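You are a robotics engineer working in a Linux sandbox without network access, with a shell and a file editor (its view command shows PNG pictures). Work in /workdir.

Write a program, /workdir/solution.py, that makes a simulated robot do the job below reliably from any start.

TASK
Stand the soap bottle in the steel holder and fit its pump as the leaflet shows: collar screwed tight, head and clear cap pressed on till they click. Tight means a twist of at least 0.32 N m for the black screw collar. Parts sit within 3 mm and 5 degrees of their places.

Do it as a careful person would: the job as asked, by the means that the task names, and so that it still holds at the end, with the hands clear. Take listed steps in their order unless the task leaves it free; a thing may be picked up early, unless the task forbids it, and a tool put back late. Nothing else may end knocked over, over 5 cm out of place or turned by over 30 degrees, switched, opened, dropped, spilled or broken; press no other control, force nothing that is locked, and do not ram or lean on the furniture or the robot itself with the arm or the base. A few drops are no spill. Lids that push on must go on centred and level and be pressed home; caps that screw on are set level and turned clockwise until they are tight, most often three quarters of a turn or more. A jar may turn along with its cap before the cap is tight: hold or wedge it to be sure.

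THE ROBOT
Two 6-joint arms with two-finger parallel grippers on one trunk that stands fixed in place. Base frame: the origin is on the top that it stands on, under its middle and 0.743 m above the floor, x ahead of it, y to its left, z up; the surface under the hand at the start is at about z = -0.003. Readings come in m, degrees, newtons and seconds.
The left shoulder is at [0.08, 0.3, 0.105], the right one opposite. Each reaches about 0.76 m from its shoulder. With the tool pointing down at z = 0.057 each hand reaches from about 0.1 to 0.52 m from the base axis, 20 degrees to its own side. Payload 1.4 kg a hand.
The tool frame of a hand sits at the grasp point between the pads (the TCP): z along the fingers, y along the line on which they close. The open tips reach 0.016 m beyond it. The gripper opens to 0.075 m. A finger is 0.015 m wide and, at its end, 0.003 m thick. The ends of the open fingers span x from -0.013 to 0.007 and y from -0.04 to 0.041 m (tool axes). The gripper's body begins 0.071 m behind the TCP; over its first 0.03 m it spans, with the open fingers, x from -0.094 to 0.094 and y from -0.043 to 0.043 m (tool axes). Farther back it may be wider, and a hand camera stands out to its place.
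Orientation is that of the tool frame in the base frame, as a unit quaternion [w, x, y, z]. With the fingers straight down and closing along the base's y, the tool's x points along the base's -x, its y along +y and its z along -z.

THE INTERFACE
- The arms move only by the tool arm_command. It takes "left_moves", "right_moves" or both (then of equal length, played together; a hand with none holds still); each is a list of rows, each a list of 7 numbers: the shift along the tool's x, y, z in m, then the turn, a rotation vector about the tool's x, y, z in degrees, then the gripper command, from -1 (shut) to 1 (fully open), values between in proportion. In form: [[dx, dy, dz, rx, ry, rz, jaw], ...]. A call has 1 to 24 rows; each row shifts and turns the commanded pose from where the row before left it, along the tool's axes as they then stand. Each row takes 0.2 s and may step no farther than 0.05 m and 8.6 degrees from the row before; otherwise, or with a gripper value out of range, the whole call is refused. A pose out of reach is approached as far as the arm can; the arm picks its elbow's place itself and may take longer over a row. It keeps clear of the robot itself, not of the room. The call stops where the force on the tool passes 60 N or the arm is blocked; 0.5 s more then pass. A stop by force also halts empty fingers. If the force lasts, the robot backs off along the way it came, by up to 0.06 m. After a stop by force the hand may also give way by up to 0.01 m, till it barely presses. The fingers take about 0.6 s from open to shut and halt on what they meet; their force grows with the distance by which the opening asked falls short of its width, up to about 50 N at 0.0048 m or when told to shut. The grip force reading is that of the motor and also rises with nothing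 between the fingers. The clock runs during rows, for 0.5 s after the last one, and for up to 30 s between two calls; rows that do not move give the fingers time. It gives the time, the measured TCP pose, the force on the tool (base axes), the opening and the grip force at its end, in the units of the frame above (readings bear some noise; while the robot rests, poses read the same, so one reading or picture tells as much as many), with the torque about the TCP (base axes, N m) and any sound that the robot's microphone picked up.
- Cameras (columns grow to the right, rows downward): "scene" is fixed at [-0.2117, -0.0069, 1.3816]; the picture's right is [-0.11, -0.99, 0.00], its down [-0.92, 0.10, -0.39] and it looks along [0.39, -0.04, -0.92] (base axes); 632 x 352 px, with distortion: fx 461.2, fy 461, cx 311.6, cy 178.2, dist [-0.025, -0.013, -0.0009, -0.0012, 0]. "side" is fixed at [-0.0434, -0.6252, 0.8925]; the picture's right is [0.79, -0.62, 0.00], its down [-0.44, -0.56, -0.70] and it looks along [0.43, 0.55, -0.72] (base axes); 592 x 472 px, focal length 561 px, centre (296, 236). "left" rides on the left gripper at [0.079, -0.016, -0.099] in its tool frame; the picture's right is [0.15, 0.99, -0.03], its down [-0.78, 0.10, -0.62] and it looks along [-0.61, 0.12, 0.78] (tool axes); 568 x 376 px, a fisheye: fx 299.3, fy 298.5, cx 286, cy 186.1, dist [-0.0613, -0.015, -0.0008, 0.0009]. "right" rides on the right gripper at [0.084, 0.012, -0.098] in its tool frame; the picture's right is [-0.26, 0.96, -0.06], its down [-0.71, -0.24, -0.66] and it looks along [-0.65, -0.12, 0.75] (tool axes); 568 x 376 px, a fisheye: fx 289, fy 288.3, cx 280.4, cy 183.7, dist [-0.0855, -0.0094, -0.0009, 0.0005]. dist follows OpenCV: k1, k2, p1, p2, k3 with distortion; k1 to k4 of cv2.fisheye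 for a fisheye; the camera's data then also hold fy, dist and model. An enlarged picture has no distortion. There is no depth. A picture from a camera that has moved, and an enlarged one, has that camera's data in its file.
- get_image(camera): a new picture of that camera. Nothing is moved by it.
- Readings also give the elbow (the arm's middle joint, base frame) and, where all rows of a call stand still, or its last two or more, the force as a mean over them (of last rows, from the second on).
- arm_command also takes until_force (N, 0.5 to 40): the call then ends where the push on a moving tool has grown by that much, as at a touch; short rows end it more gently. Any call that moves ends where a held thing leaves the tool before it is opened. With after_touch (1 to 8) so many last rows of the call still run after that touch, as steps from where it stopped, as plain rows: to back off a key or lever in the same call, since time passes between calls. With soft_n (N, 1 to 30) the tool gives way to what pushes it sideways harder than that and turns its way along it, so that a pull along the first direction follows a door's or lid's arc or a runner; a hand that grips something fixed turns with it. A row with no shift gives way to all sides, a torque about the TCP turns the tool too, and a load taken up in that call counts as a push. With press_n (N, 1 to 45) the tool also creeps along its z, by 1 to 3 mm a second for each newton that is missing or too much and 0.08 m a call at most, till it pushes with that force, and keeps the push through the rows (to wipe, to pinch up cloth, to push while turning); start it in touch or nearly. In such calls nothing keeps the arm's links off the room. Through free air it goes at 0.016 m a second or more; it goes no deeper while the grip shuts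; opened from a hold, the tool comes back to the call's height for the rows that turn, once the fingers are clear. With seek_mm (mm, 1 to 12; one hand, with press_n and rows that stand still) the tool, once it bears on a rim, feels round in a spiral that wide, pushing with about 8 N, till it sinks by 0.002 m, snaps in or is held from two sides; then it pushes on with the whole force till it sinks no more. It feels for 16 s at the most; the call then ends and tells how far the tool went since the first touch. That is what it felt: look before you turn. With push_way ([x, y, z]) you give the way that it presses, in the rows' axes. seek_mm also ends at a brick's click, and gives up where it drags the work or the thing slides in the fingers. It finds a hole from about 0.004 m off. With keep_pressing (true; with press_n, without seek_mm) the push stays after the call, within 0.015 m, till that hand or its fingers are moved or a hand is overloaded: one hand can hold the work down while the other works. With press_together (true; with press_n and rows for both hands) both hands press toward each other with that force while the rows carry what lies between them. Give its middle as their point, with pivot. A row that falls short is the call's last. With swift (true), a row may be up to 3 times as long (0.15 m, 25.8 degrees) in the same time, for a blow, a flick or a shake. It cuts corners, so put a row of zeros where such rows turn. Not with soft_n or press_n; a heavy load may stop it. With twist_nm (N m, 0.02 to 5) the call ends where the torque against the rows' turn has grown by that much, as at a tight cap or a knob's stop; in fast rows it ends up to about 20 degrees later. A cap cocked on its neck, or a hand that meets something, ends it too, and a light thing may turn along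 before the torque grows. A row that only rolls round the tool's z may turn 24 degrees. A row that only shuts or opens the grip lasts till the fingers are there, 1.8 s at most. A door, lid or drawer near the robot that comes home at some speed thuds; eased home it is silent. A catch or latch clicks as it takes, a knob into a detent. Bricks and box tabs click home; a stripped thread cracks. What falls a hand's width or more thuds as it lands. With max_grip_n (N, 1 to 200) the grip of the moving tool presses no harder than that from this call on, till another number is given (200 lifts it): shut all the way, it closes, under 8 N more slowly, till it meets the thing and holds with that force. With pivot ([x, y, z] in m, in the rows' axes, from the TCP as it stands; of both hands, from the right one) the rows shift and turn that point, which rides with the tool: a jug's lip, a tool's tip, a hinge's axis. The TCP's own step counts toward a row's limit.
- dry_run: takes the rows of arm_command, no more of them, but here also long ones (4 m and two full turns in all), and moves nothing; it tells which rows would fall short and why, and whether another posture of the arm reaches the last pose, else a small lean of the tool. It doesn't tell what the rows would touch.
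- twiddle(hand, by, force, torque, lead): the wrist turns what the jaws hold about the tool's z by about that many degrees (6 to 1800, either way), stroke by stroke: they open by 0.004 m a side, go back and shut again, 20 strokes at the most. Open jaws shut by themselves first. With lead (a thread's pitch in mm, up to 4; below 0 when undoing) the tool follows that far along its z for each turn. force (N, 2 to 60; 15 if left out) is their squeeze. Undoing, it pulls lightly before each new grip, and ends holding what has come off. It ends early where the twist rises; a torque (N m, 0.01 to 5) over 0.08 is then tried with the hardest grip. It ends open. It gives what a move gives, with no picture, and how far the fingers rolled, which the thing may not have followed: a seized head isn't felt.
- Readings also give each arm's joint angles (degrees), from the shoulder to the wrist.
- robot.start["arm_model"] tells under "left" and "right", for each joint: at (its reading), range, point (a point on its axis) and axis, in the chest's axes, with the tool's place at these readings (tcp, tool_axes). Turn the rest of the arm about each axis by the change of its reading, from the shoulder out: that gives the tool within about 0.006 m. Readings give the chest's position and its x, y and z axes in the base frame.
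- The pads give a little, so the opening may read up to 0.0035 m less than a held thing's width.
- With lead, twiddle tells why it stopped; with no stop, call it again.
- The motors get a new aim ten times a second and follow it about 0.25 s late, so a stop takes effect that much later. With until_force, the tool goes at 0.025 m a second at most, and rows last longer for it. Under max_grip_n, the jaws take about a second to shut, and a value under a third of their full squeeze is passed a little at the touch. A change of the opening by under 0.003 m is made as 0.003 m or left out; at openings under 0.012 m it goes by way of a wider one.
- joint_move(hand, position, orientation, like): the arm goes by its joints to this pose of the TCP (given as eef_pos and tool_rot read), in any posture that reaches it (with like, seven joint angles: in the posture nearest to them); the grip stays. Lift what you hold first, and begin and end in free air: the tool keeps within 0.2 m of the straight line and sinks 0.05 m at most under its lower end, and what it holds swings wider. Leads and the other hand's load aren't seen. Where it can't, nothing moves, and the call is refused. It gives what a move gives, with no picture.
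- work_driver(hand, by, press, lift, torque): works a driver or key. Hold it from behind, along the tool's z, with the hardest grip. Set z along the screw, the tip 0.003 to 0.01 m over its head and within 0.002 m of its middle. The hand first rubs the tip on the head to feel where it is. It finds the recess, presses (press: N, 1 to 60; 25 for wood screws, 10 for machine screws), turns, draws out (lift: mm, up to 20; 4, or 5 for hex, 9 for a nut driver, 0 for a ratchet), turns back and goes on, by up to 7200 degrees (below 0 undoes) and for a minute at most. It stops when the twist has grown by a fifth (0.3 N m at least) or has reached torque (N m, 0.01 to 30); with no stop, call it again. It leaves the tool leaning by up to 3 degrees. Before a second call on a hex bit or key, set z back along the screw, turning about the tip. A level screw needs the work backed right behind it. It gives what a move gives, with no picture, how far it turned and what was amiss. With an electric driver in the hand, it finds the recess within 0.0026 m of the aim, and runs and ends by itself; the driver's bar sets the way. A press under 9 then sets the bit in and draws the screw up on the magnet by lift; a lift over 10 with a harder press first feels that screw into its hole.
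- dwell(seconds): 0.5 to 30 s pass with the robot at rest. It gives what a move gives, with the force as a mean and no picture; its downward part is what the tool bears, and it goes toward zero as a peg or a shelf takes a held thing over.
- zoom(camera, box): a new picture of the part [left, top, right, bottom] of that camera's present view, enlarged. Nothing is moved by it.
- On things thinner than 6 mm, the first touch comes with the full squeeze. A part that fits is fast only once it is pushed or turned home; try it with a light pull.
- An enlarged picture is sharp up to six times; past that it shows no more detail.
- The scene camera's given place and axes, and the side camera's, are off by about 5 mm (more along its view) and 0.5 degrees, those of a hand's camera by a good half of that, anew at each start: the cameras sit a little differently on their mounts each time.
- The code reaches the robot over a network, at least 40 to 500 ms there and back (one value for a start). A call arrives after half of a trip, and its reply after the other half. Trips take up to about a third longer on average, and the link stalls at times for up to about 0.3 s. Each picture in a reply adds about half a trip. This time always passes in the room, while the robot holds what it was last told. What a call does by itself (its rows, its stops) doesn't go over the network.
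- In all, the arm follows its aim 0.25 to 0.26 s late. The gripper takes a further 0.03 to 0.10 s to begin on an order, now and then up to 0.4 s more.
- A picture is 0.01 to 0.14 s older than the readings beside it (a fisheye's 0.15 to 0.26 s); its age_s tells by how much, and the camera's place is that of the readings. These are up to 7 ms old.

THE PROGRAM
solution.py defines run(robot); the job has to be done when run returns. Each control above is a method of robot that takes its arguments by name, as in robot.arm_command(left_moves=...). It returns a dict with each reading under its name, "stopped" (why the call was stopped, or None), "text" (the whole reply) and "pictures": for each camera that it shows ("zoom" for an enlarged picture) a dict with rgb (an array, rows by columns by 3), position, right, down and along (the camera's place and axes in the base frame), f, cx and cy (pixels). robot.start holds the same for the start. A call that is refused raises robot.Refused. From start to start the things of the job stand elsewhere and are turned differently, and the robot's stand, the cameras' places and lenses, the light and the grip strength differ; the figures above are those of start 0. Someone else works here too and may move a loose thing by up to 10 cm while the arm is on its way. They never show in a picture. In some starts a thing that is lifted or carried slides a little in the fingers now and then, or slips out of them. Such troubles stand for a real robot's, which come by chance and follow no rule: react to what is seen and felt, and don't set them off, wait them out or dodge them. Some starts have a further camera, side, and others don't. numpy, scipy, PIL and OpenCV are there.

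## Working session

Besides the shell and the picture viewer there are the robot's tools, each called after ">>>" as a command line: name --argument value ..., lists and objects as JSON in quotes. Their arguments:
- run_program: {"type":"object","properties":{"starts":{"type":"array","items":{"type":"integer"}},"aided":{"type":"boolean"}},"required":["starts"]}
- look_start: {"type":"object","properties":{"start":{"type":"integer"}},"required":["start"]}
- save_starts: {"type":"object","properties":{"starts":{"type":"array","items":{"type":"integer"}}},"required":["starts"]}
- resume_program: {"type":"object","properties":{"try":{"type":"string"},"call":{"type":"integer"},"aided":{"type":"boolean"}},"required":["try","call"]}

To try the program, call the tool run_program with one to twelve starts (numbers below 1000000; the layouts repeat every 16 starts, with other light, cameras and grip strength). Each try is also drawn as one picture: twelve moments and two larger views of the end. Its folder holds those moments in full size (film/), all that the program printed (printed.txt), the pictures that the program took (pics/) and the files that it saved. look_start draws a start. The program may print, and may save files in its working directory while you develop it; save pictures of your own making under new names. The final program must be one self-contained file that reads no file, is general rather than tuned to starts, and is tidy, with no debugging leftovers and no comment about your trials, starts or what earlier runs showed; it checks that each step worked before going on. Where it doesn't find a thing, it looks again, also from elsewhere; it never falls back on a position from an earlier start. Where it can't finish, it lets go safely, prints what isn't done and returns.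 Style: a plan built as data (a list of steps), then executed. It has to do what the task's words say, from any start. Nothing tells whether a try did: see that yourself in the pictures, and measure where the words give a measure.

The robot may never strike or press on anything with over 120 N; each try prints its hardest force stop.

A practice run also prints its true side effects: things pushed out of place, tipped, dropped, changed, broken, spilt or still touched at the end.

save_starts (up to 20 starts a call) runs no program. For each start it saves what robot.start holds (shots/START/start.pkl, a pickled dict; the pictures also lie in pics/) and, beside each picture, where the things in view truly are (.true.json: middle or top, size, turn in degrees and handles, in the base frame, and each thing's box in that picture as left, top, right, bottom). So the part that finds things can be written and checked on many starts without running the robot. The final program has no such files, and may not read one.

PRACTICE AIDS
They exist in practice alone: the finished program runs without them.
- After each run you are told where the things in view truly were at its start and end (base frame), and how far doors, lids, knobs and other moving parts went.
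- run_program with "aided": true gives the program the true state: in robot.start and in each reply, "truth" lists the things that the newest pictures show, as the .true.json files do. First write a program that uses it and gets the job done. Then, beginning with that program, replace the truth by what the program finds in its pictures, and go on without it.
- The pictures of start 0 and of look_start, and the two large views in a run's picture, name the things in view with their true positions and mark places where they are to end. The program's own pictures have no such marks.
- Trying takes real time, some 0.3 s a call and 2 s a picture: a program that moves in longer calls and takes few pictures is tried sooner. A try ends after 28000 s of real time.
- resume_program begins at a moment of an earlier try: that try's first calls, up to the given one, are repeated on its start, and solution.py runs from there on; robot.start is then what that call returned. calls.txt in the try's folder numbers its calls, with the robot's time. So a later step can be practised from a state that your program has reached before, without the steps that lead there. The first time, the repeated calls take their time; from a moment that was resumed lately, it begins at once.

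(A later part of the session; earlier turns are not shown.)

View /workdir/v/b.png

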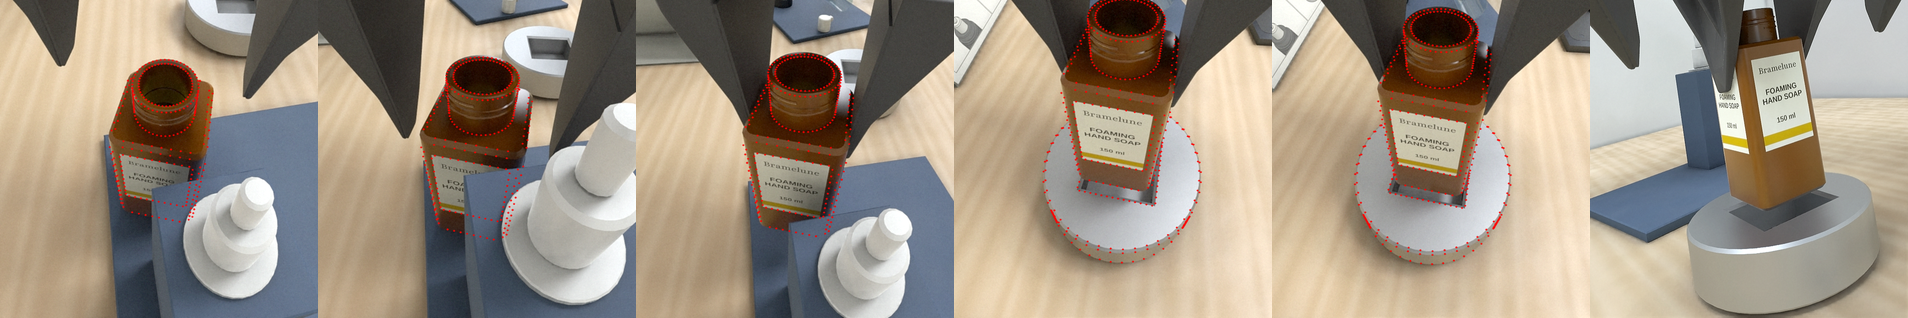

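```bash
cd /workdir && ls -la . src dev runs && wc -l src/*.py dev/*.py
```

```text
.:
total 80
drwxr-xr-x 10 agent agent  4096 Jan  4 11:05 .
drwxr-xr-x 22 root  root   4096 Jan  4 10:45 ..
drwxr-xr-x  2 agent agent  4096 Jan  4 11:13 __pycache__
-rwxr-xr-x  1 agent agent   410 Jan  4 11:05 build.sh
drwxr-xr-x  2 agent agent  4096 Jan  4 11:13 dev
drwxr-xr-x  2 agent agent  4096 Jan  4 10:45 pics
drwxr-xr-x 15 agent agent  4096 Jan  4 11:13 runs
drwxr-xr-x 22 agent agent  4096 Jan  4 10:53 shots
-rw-r--r--  1 agent agent 31795 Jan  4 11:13 solution.py
drwxr-xr-x  2 agent agent  4096 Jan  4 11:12 src
drwxr-xr-x  3 agent agent  4096 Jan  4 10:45 start0
drwxr-xr-x  2 agent agent  4096 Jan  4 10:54 v

dev:
total 136
drwxr-xr-x  2 agent agent  4096 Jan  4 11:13 .
drwxr-xr-x 10 agent agent  4096 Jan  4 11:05 ..
-rw-r--r--  1 agent agent  2741 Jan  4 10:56 base.py
-rw-r--r--  1 agent agent  4437 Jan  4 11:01 cal0.py
-rw-r--r--  1 agent agent  1408 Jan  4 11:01 cal1.py
-rw-r--r--  1 agent agent  3285 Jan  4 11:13 fing.py
-rw-r--r--  1 agent agent  4931 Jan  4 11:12 geo.py
-rw-r--r--  1 agent agent  1442 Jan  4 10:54 kin.py
-rw-r--r--  1 agent agent 26169 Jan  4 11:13 lib.py
-rw-r--r--  1 agent agent   890 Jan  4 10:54 mont.py
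-rw-r--r--  1 agent agent   945 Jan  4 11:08 rect.py
-rw-r--r--  1 agent agent   640 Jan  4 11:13 show.py
-rw-r--r--  1 agent agent   423 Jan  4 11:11 t.py
-rw-r--r--  1 agent agent 18842 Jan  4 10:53 truth.txt
-rw-r--r--  1 agent agent  3457 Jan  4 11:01 vis0.py
-rw-r--r--  1 agent agent  1687 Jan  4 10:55 x1.py
-rw-r--r--  1 agent agent  1381 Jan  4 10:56 x2.py
-rw-r--r--  1 agent agent  1751 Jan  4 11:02 x3.py
-rw-r--r--  1 agent agent  1047 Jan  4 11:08 x4.py
-rw-r--r--  1 agent agent  1388 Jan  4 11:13 x5.py
-rw-r--r--  1 agent agent  4234 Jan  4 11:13 xlib.py

runs:
total 60
drwxr-xr-x 15 agent agent 4096 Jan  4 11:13 .
drwxr-xr-x 10 agent agent 4096 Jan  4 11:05 ..
drwxr-xr-x  4 agent agent 4096 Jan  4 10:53 002_start0
drwxr-xr-x  4 agent agent 4096 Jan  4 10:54 003_start0
drwxr-xr-x  4 agent agent 4096 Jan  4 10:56 004_start8
drwxr-xr-x  4 agent agent 4096 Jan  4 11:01 005_start10
drwxr-xr-x  4 agent agent 4096 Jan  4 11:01 005_start26
drwxr-xr-x  4 agent agent 4096 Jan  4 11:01 005_start42
drwxr-xr-x  4 agent agent 4096 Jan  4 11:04 006_start10
drwxr-xr-x  4 agent agent 4096 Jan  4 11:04 006_start5
drwxr-xr-x  4 agent agent 4096 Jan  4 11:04 006_start7
drwxr-xr-x  4 agent agent 4096 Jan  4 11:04 006_start9
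drwxr-xr-x  4 agent agent 4096 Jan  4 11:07 007_start10
drwxr-xr-x  4 agent agent 4096 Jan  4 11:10 008_start10
drwxr-xr-x  4 agent agent 4096 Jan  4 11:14 009_start10

src:
total 48
drwxr-xr-x  2 agent agent 4096 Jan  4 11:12 .
drwxr-xr-x 10 agent agent 4096 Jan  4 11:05 ..
-rw-r--r--  1 agent agent  449 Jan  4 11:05 00_head.py
-rw-r--r--  1 agent agent 2464 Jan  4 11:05 10_geom.py
-rw-r--r--  1 agent agent 6786 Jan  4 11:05 20_arm.py
-rw-r--r--  1 agent agent 5940 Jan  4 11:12 30_view.py
-rw-r--r--  1 agent agent 5365 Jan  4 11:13 40_shape.py
-rw-r--r--  1 agent agent 5155 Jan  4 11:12 50_fit.py
   18 src/00_head.py
   96 src/10_geom.py
  145 src/20_arm.py
  118 src/30_view.py
  127 src/40_shape.py
   93 src/50_fit.py
   52 dev/base.py
   71 dev/cal0.py
   26 dev/cal1.py
   55 dev/fing.py
   63 dev/geo.py
   30 dev/kin.py
  607 dev/lib.py
   16 dev/mont.py
   13 dev/rect.py
   10 dev/show.py
    5 dev/t.py
   69 dev/vis0.py
   27 dev/x1.py
   24 dev/x2.py
   35 dev/x3.py
   18 dev/x4.py
   18 dev/x5.py
   65 dev/xlib.py
 1801 total
```

```bash
cd /workdir && cat src/00_head.py src/10_geom.py src/20_arm.py
```

```text
"""Stands the soap bottle in the steel holder and fits pump, collar, head and clear cap."""
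import itertools
import math
from collections import namedtuple

import cv2
import numpy as np
from numpy.linalg import inv, norm
from scipy.spatial import ConvexHull
from scipy.spatial.transform import Rotation

MM = 0.001
DEG = math.pi / 180
UP = np.array([0.0, 0.0, 1.0])


class Setback(Exception):
    """A step did not work; it may be tried again."""
# ---------------------------------------------------------------- poses (4 x 4 matrices)

def turn(vector):
    """The pose that turns by a rotation vector."""
    result = np.eye(4)
    result[:3, :3] = cv2.Rodrigues(np.array(vector, float))[0]
    return result


def shift(x=0.0, y=0.0, z=0.0):
    result = np.eye(4)
    result[:3, 3] = x, y, z
    return result


def turn_x(angle):
    return turn([angle, 0, 0])


def turn_y(angle):
    return turn([0, angle, 0])


def turn_z(angle):
    return turn([0, 0, angle])


def place(pose):
    return pose[:3, 3].copy()


def axis(pose, index=2):
    return pose[:3, index].copy()


def at(point, pose):
    """The orientation of a pose, put at a point."""
    result = pose.copy()
    result[:3, 3] = point
    return result


def apply(pose, points):
    return np.asarray(points) @ pose[:3, :3].T + pose[:3, 3]


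def from_steps(steps):
    """The pose for three shifts and a rotation vector."""
    return at(steps[:3], turn(steps[3:6]))


def to_steps(pose):
    return np.r_[pose[:3, 3], Rotation.from_matrix(pose[:3, :3]).as_rotvec()]


def about(point, rotation):
    """A rotation carried out about a point."""
    return shift(*point) @ rotation @ shift(*-np.asarray(point))


def unit(vectors):
    return vectors / (norm(vectors, axis=-1, keepdims=True) + 1e-12)


def angle_between(a, b):
    return math.atan2(norm(np.cross(a, b)), np.dot(a, b))


def align(a, b):
    """The smallest rotation that takes direction a to direction b."""
    normal = np.cross(a, b)
    if norm(normal) < 1e-9:
        normal = np.cross(a, np.roll(a, 1) + [0.1, 0.2, 0.4])
    return turn(unit(normal) * angle_between(a, b))


def heading(vector):
    return math.atan2(vector[1], vector[0])


def wrap(angle, period=2 * math.pi):
    return (angle + period / 2) % period - period / 2


def straight(start, end, step, step_angle=6 * DEG):
    """Poses along the straight way from start (left out) to end."""
    rotation = to_steps(inv(start) @ end)[3:]
    way = place(end) - place(start)
    count = int(max(norm(way) / step, norm(rotation) / step_angle)) + 1
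    return [at(place(start) + way * part, start @ turn(rotation * part))
            for part in np.arange(1, count + 1) / count]


def hand_pose(point, facing, lean=0.0, roll=0.0):
    """A tool pose: fingers down, then leant so that they point toward the heading `facing`."""
    return at(point, turn_z(facing) @ turn_y(math.pi - lean) @ turn_z(roll))
# ---------------------------------------------------------------- arms

class Chain:
    """Kinematics of one arm. Joints: base, shoulder, elbow, wrist pitch, wrist swing, roll."""

    SHOULDER, UPPER, FORE, FORE_RISE, WRIST = 0.02, 0.264, 0.245, 0.06, 0.074
    TOOL = shift(0.1663, 0, -0.044) @ turn_y(90 * DEG)
    LOW = np.array([-145, -88, -88, -88, -88, -118]) * DEG
    HIGH = np.array([145, 118, 85, 88, 88, 118]) * DEG

    def __init__(self, start, name):
        points = np.array(start["arm_model"][name]["point"]) + start["chest position"]
        self.base = np.r_[points[0, :2], points[1, 2]]

    def frames(self, q):
        """The poses of shoulder, elbow, wrist, hand and tool."""
        shoulder = at(self.base, turn_z(q[0])) @ at([self.SHOULDER, 0, 0], turn_y(q[1]))
        elbow = shoulder @ at([0, 0, self.UPPER], turn_y(q[2]))
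        wrist = elbow @ at([self.FORE, 0, self.FORE_RISE], turn_y(q[3]))
        hand = wrist @ at([self.WRIST, 0, 0], turn_z(q[4]))
        return shoulder, elbow, wrist, hand, hand @ turn_x(q[5]) @ self.TOOL

    def tool(self, q):
        return self.frames(q)[-1]

    def joints(self, tool):
        """The joint angles for a tool pose, limits aside, or None if it is too far."""
        hand = tool @ inv(self.TOOL)
        reach = place(hand) - self.base
        base = heading(reach)
        local = turn_z(-base) @ hand
        swing = math.asin(np.clip(local[1, 0], -1, 1))
        pitch = wrap(math.atan2(-local[2, 0], local[0, 0]) - 1) + 1
        rolled = turn_z(-swing) @ turn_y(-pitch) @ local
        x = math.hypot(*reach[:2]) - self.SHOULDER - self.WRIST * math.cos(pitch)
        z = reach[2] + self.WRIST * math.sin(pitch)
        fore = math.hypot(self.FORE, self.FORE_RISE)
        cosine = (x * x + z * z - self.UPPER ** 2 - fore ** 2) / (2 * self.UPPER * fore)
        if abs(cosine) > 0.995:
            return None
        bend = math.acos(cosine)
        shoulder = math.atan2(x, z) - math.atan2(fore * math.sin(bend), self.UPPER + fore * cosine)
        elbow = bend - math.atan2(self.FORE, self.FORE_RISE)
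        return np.array([base, shoulder, elbow, pitch - shoulder - elbow, swing,
                         math.atan2(rolled[2, 1], rolled[1, 1])])


class Arm:
    """One arm, moved by true tool poses: the joints' offsets and friction are allowed for."""

    SLACK = np.array([0.3, 0.6, 0.45, 0.47, 0.5, 0.5]) * DEG  # how far a joint trails its aim
    WIDEST = 0.075
    ROWS = 24

    def __init__(self, robot, name):
        self.robot, self.name = robot, name
        self.chain = Chain(robot.start, name)
        self.offset = np.zeros(6)
        self.width = self.WIDEST
        self.sounds = []
        self.note(robot.start)
        self.aim = self.q.copy()
        self.lens = robot.start["pictures"][name]
        self.stated_mount = inv(self.chain.tool(self.q)) @ camera_pose(self.lens)
        self.mount = self.stated_mount.copy()

    def note(self, reply):
        """Takes over the readings of a reply."""
        read = shift(*reply[self.name + "_eef_pos"])
        read[:3, :3] = Rotation.from_quat(np.roll(reply[self.name + "_tool_rot"], -1)).as_matrix()
        self.q = self.chain.joints(read)
        self.opening = reply[self.name + "_opening"]
        self.force = np.array(reply[self.name + "_wrist_force"])
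        self.torque = np.array(reply[self.name + "_ft_torque"])
        self.reply = reply

    @property
    def tool(self):
        return self.chain.tool(self.q + self.offset)

    def joints(self, tool, margin=1.0 * DEG):
        """The joint readings at a true tool pose, or None if it is out of reach."""
        q = self.chain.joints(tool)
        if q is None:
            return None
        q -= self.offset
        return q if np.all((q > Chain.LOW + margin) & (q < Chain.HIGH - margin)) else None

    def needed(self, tool):
        q = self.joints(tool, 0.0)
        if q is None:
            raise Setback(f"the {self.name} hand can't reach that far")
        return q

    def play(self, aims, free=True, **options):
        """Sends joint aims as rows; False if that was cut short. `free`: it ends in free air."""
        jaw = float(np.clip(2 * self.width / self.WIDEST - 1, -1, 1))
        for first in range(0, len(aims), self.ROWS):
            batch = np.clip(aims[first:first + self.ROWS], Chain.LOW, Chain.HIGH)
            poses = [self.chain.tool(q) for q in (self.aim, *batch)]
            steps = [to_steps(inv(a) @ b) for a, b in zip(poses, poses[1:])]
            rows = [[*step[:3].round(6).tolist(), *(step[3:] / DEG).round(4).tolist(), jaw]
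                    for step in steps]
            reply = self.robot.arm_command(**{self.name + "_moves": rows}, **options)
            self.note(reply)
            if reply["stopped"] or "out of reach" in reply["text"]:
                self.aim = self.q.copy()
                return False
            self.aim = batch[-1]
        if free:
            self.aim = self.q + np.clip(self.aim - self.q, -1.2 * self.SLACK, 1.2 * self.SLACK)
        return True

    def follow(self, path, **options):
        """Moves through joint readings, each joint aimed ahead by its slack."""
        aims, lead, last = [], self.aim - self.q, self.q
        for q in path:
            lead = np.clip(lead + 3 * (q - last), -0.85 * self.SLACK, 0.85 * self.SLACK)
            aims.append(q + lead)
            last = q
        return self.play(aims, **options)

    def line(self, tool, step=0.02, **options):
        """Moves straight to a true tool pose, by `step` metres a row."""
        return self.follow([self.needed(pose) for pose in straight(self.tool, tool, step, 4 * DEG)],
                           **options)

    def settle(self, tool, point=(0, 0, 0), within=0.6 * MM, tries=10):
        """Nudges the joints till a point of the tool is where the pose `tool` puts it."""
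        goal = self.needed(tool)
        eager = np.full(6, 0.55)
        for _ in range(tries):
            miss = (apply(tool, point) - apply(self.tool, point)) * [1, 1, 0.5]
            if norm(miss) < within and norm(to_steps(inv(self.tool) @ tool)[3:]) < 0.8 * DEG:
                break
            before, error = self.q, goal - self.q
            wanted = np.abs(error) > np.array([0.04, 0.06, 0.06, 0.08, 0.1, 0.25]) * DEG
            self.play([self.q + wanted * (error + np.sign(error) * eager * self.SLACK)])
            stuck = wanted & ((self.q - before) * np.sign(error) < 0.3 * np.abs(error))
            passed = wanted & ((goal - self.q) * np.sign(error) < -0.05 * DEG)
            eager = np.clip(eager + 0.2 * stuck - 0.2 * passed, 0.3, 1.6)

    def grip(self, width, force=200, free=True):
        self.width = min(width, self.WIDEST)
        self.play([self.aim], free=free, max_grip_n=force)
```

```bash
cd /workdir && cat src/30_view.py src/40_shape.py src/50_fit.py
```

```text
# ---------------------------------------------------------------- pictures

def camera_pose(picture):
    pose = shift(*picture["position"])
    axes = np.array([picture["right"], picture["down"], picture["along"]]).T
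    pose[:3, :3] = Rotation.from_matrix(axes).as_matrix()
    return pose


def lens_pixels(lens, points):
    """The pixels of points that are given in a camera's own frame."""
    points = np.asarray(points)
    across = norm(points[..., :2], axis=-1) + 1e-12
    if lens.get("model") == "fisheye":
        radius = np.arctan2(across, points[..., 2])
        radius = radius * np.polyval([*lens["dist"][::-1], 1], np.minimum(radius, 1.3) ** 2)
    else:
        radius = across / np.maximum(points[..., 2], 1e-3)
        if "dist" in lens:
            radius = radius * np.polyval([*lens["dist"][1::-1], 1], np.minimum(radius, 1.0) ** 2)
    focal = [lens["f"], lens.get("fy", lens["f"])]
    return points[..., :2] * (radius / across)[..., None] * focal + [lens["cx"], lens["cy"]]


def zoom_on(robot, name, lens, pose, point, radius):
    """An enlarged picture that holds a ball about a point."""
    middle = apply(inv(pose), point)
    right = unit(np.cross([0, 1, 0], middle))
    down = unit(np.cross(middle, right))
    pixels = lens_pixels(lens, middle + radius * np.array([right, -right, down, -down]))
    size = np.array(lens["rgb"].shape[1::-1])
    low = np.clip(pixels.min(0), 0, size - 30)
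    high = np.clip(pixels.max(0), low + 30, size)
    return robot.zoom(camera=name, box=[*low.tolist(), *high.tolist()])["pictures"]["zoom"]


class View:
    """A picture with the pose of its camera, and the edges in it."""

    DIRECTIONS = 12

    def __init__(self, picture, pose, riders=(), fixtures=()):
        """Riders move with the camera and fixtures don't; both hide things, each with a margin."""
        self.lens, self.pose, self.rgb = picture, pose, picture["rgb"]
        self.riders, self.fixtures, self.maps = list(riders), list(fixtures), {}
        self.size = np.array(self.rgb.shape[1::-1])
        self.tones = np.log(self.rgb.astype(np.float32) + np.float32(0.15 * self.rgb.mean() + 4))
        self.smooth = cv2.GaussianBlur(self.tones, (0, 0), 0.9)

    def screens(self, pose):
        """What hides things from the camera at that pose."""
        return self.fixtures + [(Body(body.shape, pose @ body.frame), margin)
                                for body, margin in self.riders]

    def pixels(self, points):
        return lens_pixels(self.lens, apply(inv(self.pose), points))

    def holds(self, pixels, border=3):
        return np.all((pixels >= border) & (pixels < self.size - 1 - border), axis=-1)

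    def rays(self, pixels):
        """The directions of the pixels of an enlarged picture."""
        flat = (np.asarray(pixels) - [self.lens["cx"], self.lens["cy"]]) / self.lens["f"]
        return unit(flat @ self.pose[:3, :2].T + self.pose[:3, 2])

    def on_level(self, pixels, height):
        rays, eye = self.rays(pixels), place(self.pose)
        return eye + rays * (height - eye[2]) / rays[..., 2:]

    def magnification(self, point):
        """Pixels to the metre at a point."""
        return self.lens["f"] / max(apply(inv(self.pose), point)[2], 0.02)

    def nearest_edges(self, pixels, normals, reach):
        """For each pixel, how far along its normal the likeliest edge lies, and how clear it is."""
        steps = np.arange(-int(reach) - 2, int(reach) + 3)
        along = normals[:, ::-1] * [1, -1]
        profiles = np.mean([sample(self.smooth, (pixels + side * along)[:, None]
                                   + steps[:, None] * normals[:, None])
                            for side in (-3, -1, 1, 3)], axis=0)
        slope = norm(profiles[:, 2:] - profiles[:, :-2], axis=2)
        before, here, after = slope[:, :-2], slope[:, 1:-1], slope[:, 2:]
        peak = 0.5 * (before - after) / np.minimum(before - 2 * here + after, -1e-6)
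        offsets = steps[2:-2] + np.clip(peak, -0.5, 0.5)
        clear = here ** 2 / (here ** 2 + 0.06 ** 2) * ((here >= before) & (here >= after))
        best = np.arange(len(pixels)), np.argmax(clear * np.exp(-(offsets / reach) ** 2), axis=1)
        return offsets[best], clear[best] * self.holds(pixels)

    def edge_maps(self, shrink):
        """For each direction, where the shrunk picture has a thin edge across it (0 to 1)."""
        if shrink in self.maps:
            return self.maps[shrink]
        small = cv2.resize(self.tones, None, fx=1 / shrink, fy=1 / shrink,
                           interpolation=cv2.INTER_AREA)
        small = cv2.GaussianBlur(small, (0, 0), 0.7)
        dx, dy = (cv2.Scharr(small, -1, *order, scale=1 / 16) for order in ((1, 0), (0, 1)))
        xx, yy, xy = (dx * dx).sum(2), (dy * dy).sum(2), (dx * dy).sum(2)
        direction = 0.5 * np.arctan2(2 * xy, xx - yy)
        slope = np.sqrt(xx + yy)
        grid = np.dstack(np.meshgrid(np.arange(slope.shape[1]), np.arange(slope.shape[0])))
        across = np.dstack([np.cos(direction), np.sin(direction)])
        crest = slope >= np.maximum(sample(slope, grid + across), sample(slope, grid - across))
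        beside = np.minimum(sample(slope, grid + 2.5 * across), sample(slope, grid - 2.5 * across))
        sharp = np.maximum(slope - beside, 0) ** 2
        clear = crest * sharp / (sharp + 0.04 ** 2)
        maps = []
        for index in range(self.DIRECTIONS):
            off = wrap(direction - index * math.pi / self.DIRECTIONS, math.pi)
            facing = (clear * np.exp(-(off / (20 * DEG)) ** 2)).astype(np.float32)
            maps.append(np.minimum(2.3 * cv2.GaussianBlur(facing, (0, 0), 0.9), 1))
        self.maps[shrink] = np.array(maps)
        return self.maps[shrink]


def sample(image, pixels):
    """An image's values at a grid of pixels."""
    return cv2.remap(image, np.asarray(pixels, np.float32), None, cv2.INTER_LINEAR,
                     borderMode=cv2.BORDER_REPLICATE)
# ---------------------------------------------------------------- shapes (measures in mm)

def ring(radius, height, count=32):
    angles = (np.arange(count) + 0.5) * 2 * math.pi / count
    return np.c_[radius * np.cos(angles), radius * np.sin(angles), np.full(count, height)]


def oblong(half_x, half_y, height):
    return np.array([[1, 1, 1], [-1, 1, 1], [-1, -1, 1], [1, -1, 1]]) * [half_x, half_y, height]


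def block(xs, ys, zs):
    return np.array(list(itertools.product(xs, ys, zs)), float)


class Shape:
    """Convex solids that hide and collide, and the edges that show in a picture."""

    def __init__(self, opaque=True):
        self.opaque = opaque
        self.points, self.tangents = np.zeros((0, 3)), np.zeros((0, 3))
        self.walls, self.solids, self.corners = [], [], []

    def solid(self, *corners):
        corners = np.vstack(corners) * MM
        self.corners.append(corners)
        self.solids.append(np.unique(ConvexHull(corners).equations.round(7), axis=0))
        return self

    def edge(self, points, tangents):
        self.points = np.vstack([self.points, points * MM])
        self.tangents = np.vstack([self.tangents, unit(tangents + 0 * points)])
        return self

    def line(self, start, end, count):
        way = np.subtract(end, start)
        return self.edge(start + np.outer((np.arange(count) + 0.5) / count, way), way)

    def loop(self, corners, count):
        for start, end in zip(corners, np.roll(corners, 1, axis=0)):
            self.line(start, end, count)
        return self

    def circle(self, radius, height):
        points = ring(radius, height, 48 if radius > 6 else 24)
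        return self.edge(points, np.cross(UP, points))

    def lathe(self, *profile):
        """A convex turned body through (radius, height) pairs."""
        for point in profile:
            self.circle(*point)
        self.walls += [np.array(pair) * MM for pair in zip(profile, profile[1:])
                       if abs(pair[1][1] - pair[0][1]) > 3]
        return self.solid(*[ring(*point) for point in profile])

    def outline(self, eye):
        """Points and tangents of all edges, with the outlines of round walls as an eye sees them."""
        points, tangents = [self.points], [self.tangents]
        distance = math.hypot(*eye[:2])
        for wall, side in itertools.product(self.walls, (1, -1)):
            if distance > 1.2 * wall[0, 0]:
                angle = heading(eye) + side * math.acos(wall[0, 0] / distance)
                start, end = wall[:, [0, 0, 1]] * [math.cos(angle), math.sin(angle), 1]
                count = 14 if norm(end - start) > 12 * MM else 6
                points.append(start + np.outer((np.arange(count) + 0.5) / count, end - start))
                tangents.append(np.tile(unit(end - start), (count, 1)))
        return np.vstack(points), np.vstack(tangents)

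    def hides(self, points, eye, margin):
        """Which points lie behind a solid that is grown by the margin."""
        hidden = np.zeros(len(points), bool)
        for planes in self.solids:
            here = points @ planes[:, :3].T + planes[:, 3] - margin
            there = planes[:, :3] @ eye + planes[:, 3] - margin
            cut = here / (here - there + 1e-15)
            enters = np.where(here > 0, np.where(there > 0, 2, cut), 0).max(axis=1)
            leaves = np.where((here <= 0) & (there > 0), cut, 1).min(axis=1)
            hidden |= enters < leaves
        return hidden

    def gaps(self, points):
        """About how far each point lies outside the solids."""
        return np.min([(points @ planes[:, :3].T + planes[:, 3]).max(axis=1)
                       for planes in self.solids], axis=0)


def holder_shape():
    shape = Shape().lathe((53, 4.5), (53, 30.5), (51.5, 32)).solid(ring(50, 0), ring(50, 5))
    return shape.loop(oblong(24.8, 24.8, 32), 14)


def bottle_shape():
    half, corner = 22.0, 20.0
    shape = Shape().solid(*[oblong(*sides, z) for z in (1, 84.8)
                            for sides in ((half, corner), (corner, half))], oblong(20, 20, 86.8))
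    for side in range(4):
        def face(*points, side=side):
            return apply(turn_z(side * 90 * DEG), points)
        for y in (corner, -corner):
            shape.line(*face((half, y, 5), (half, y, 82)), 12)
        for x, z in ((half, 84.8), (20.1, 86.8), (half, 1.5)):
            shape.line(*face((x, -17, z), (x, 17, z)), 8)
        shape.loop(face((half, -17, 28), (half, 17, 28), (half, 17, 77.5), (half, -17, 77.5)), 10)
    return shape.lathe((14.5, 86.8), (14.5, 105.6)).circle(11.7, 106)


def pump_shape():
    shape = Shape().lathe((14.5, 0.3), (14.5, 2.45)).lathe((8.65, 3.8), (8.65, 24), (7.4, 25.15))
    return shape.lathe((3.82, 26.05), (3.82, 39.55), (2.8, 40.5))


def collar_shape():
    shape = Shape().lathe((18.7, 0.4), (18.7, 15.5), (18.55, 17.4))
    return shape.lathe((16.05, 18.55), (16.05, 25.1), (15.25, 26)).circle(9.5, 26)


def head_shape():
    shape = Shape().lathe((10.05, 1.15), (10.05, 19.85), (8.87, 21))
    shape.solid(block((0, 14.35), (-3.8, 3.8), (14.3, 19.35)))
    mouth = oblong(3.8, 2.5, 14.35)[:, [2, 0, 1]] + [0, 0, 16.83]
    for corner in mouth:
        shape.line(corner - [0.5, 0, 0], corner - [4.3, 0, 0], 4)
    return shape.loop(mouth, 5)


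def cap_shape():
    return Shape(opaque=False).lathe((18.75, 0), (18.75, 49.5))
# ---------------------------------------------------------------- laying shapes over pictures

Body = namedtuple("Body", "shape frame")  # the frame is a pose that may also scale
Match = namedtuple("Match", "values score scores")


def scaled(factor):
    return np.diag([factor, factor, factor, 1.0])


def visible_edges(body, eye, bodies, screens=()):
    """The edge points of a body, and their tangents, that neither bodies nor screens hide."""
    points, tangents = body.shape.outline(apply(inv(body.frame), eye))
    covers = [(other, -0.15 * MM) for other in bodies if other.shape.opaque] + list(screens)
    for other, margin in covers:
        back = inv(other.frame)
        shown = ~other.shape.hides(apply(back @ body.frame, points), apply(back, eye), margin)
        points, tangents = points[shown], tangents[shown]
    return points, tangents


def edge_pixels(lens, frame, points, tangents):
    """Pixels and picture normals of edge points; the frame leads into the camera's."""
    pixels = lens_pixels(lens, apply(frame, points))
    along = unit(lens_pixels(lens, apply(frame, points + 1e-5 * tangents)) - pixels)
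    return pixels, along[:, ::-1] * [1, -1]


def fit(views, arrange, spread, reaches=(8, 5, 3, 2), start=None):
    """Finds the values for which bodies' edges lie best on those of the pictures.

    arrange(values) gives the views' camera poses and the bodies. The values are expected to
    lie within `spread` of zero. Each round looks for edges within its reach, in pixels.
    """
    spread = np.asarray(spread, float)
    values = np.zeros(len(spread)) if start is None else np.array(start, float)
    for number, reach in enumerate((*reaches, None)):
        cameras, bodies = arrange(values)
        if number % 3 == 0:
            edges = {(v, b): visible_edges(body, place(cameras[v]), bodies, view.screens(cameras[v]))
                     for v, view in enumerate(views) for b, body in enumerate(bodies)}
        varied = [arrange(values + 1e-3 * step) for step in np.diag(spread)] if reach else []
        rows, tally = [], np.zeros((len(views), len(bodies), 2))
        for (v, b), (points, tangents) in edges.items():
            view, frame = views[v], inv(cameras[v]) @ bodies[b].frame
            pixels, normals = edge_pixels(view.lens, frame, points, tangents)
            shown = view.holds(pixels)
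            if shown.sum() < 4:
                continue
            points, pixels, normals = points[shown], pixels[shown], normals[shown]
            offsets, clear = view.nearest_edges(pixels, normals, reach or 3)
            seen = apply(frame, points)
            blur = math.hypot(1.1, 0.2 * MM * view.lens["f"] / np.median(norm(seen, axis=1)))
            tally[v, b] = np.sum(clear * np.exp(-(offsets / blur) ** 2)), len(points)
            if reach:
                moved = lens_pixels(view.lens, seen[:, None] + 1e-6 * np.eye(3)) - pixels[:, None]
                slopes = np.einsum("nij,nj->ni", moved, normals) / 1e-6
                changes = np.array([(inv(c[v]) @ o[b].frame - frame)[:3].ravel() for c, o in varied])
                levers = slopes[:, :, None] * np.c_[points, np.ones(len(points))][:, None]
                rows.append(np.c_[levers.reshape(-1, 12) @ changes.T / 1e-3, offsets,
                                  clear / (4 * blur ** 2 + reach ** 2)])
        if rows:
            table = np.vstack(rows)
            slopes, offsets, trust = table[:, :-2], table[:, -2], table[:, -1]
            step = np.zeros(len(spread))
            for _ in range(5):
                weights = trust / (1 + ((slopes @ step - offsets) / (0.35 * reach)) ** 2)
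                step = np.linalg.solve(slopes.T * weights @ slopes + np.eye(len(spread)),
                                       slopes.T @ (weights * offsets) - values / spread)
            values = values + step * spread
    return Match(values, tally[..., 0].sum() / (tally[..., 1].sum() + 10),
                 tally[..., 0] / (tally[..., 1] + 10))


def slide(view, bodies, radius, shrink):
    """Slides bodies' edges over a picture: the best score and its shift, in pixels."""
    maps = view.edge_maps(shrink)
    found = [edge_pixels(view.lens, inv(view.pose) @ body.frame,
                         *visible_edges(body, place(view.pose), bodies, view.screens(view.pose)))
             for body in bodies]
    pixels, normals = (np.vstack(part) for part in zip(*found))
    shown = view.holds(pixels)
    directions = np.round(np.arctan2(normals[:, 1], normals[:, 0]) / math.pi * len(maps)) % len(maps)
    cells = np.unique(np.c_[directions, (pixels + 0.5) / shrink][shown].astype(int), axis=0)
    span = int(min(radius / shrink, 60)) + 1
    maps = np.pad(maps, ((0, 0), (span, span + 1), (span, span + 1)))
    total = np.zeros((2 * span + 1, 2 * span + 1), np.float32)
    for direction, column, row in cells:
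        total += maps[direction, row:row + 2 * span + 1, column:column + 2 * span + 1]
    away = np.linspace(-1, 1, 2 * span + 1) ** 2
    total *= 1 - 0.1 * (away + away[:, None])
    _, best, _, where = cv2.minMaxLoc(total)
    return best / (len(cells) + 10), (np.array(where) - span) * shrink
```

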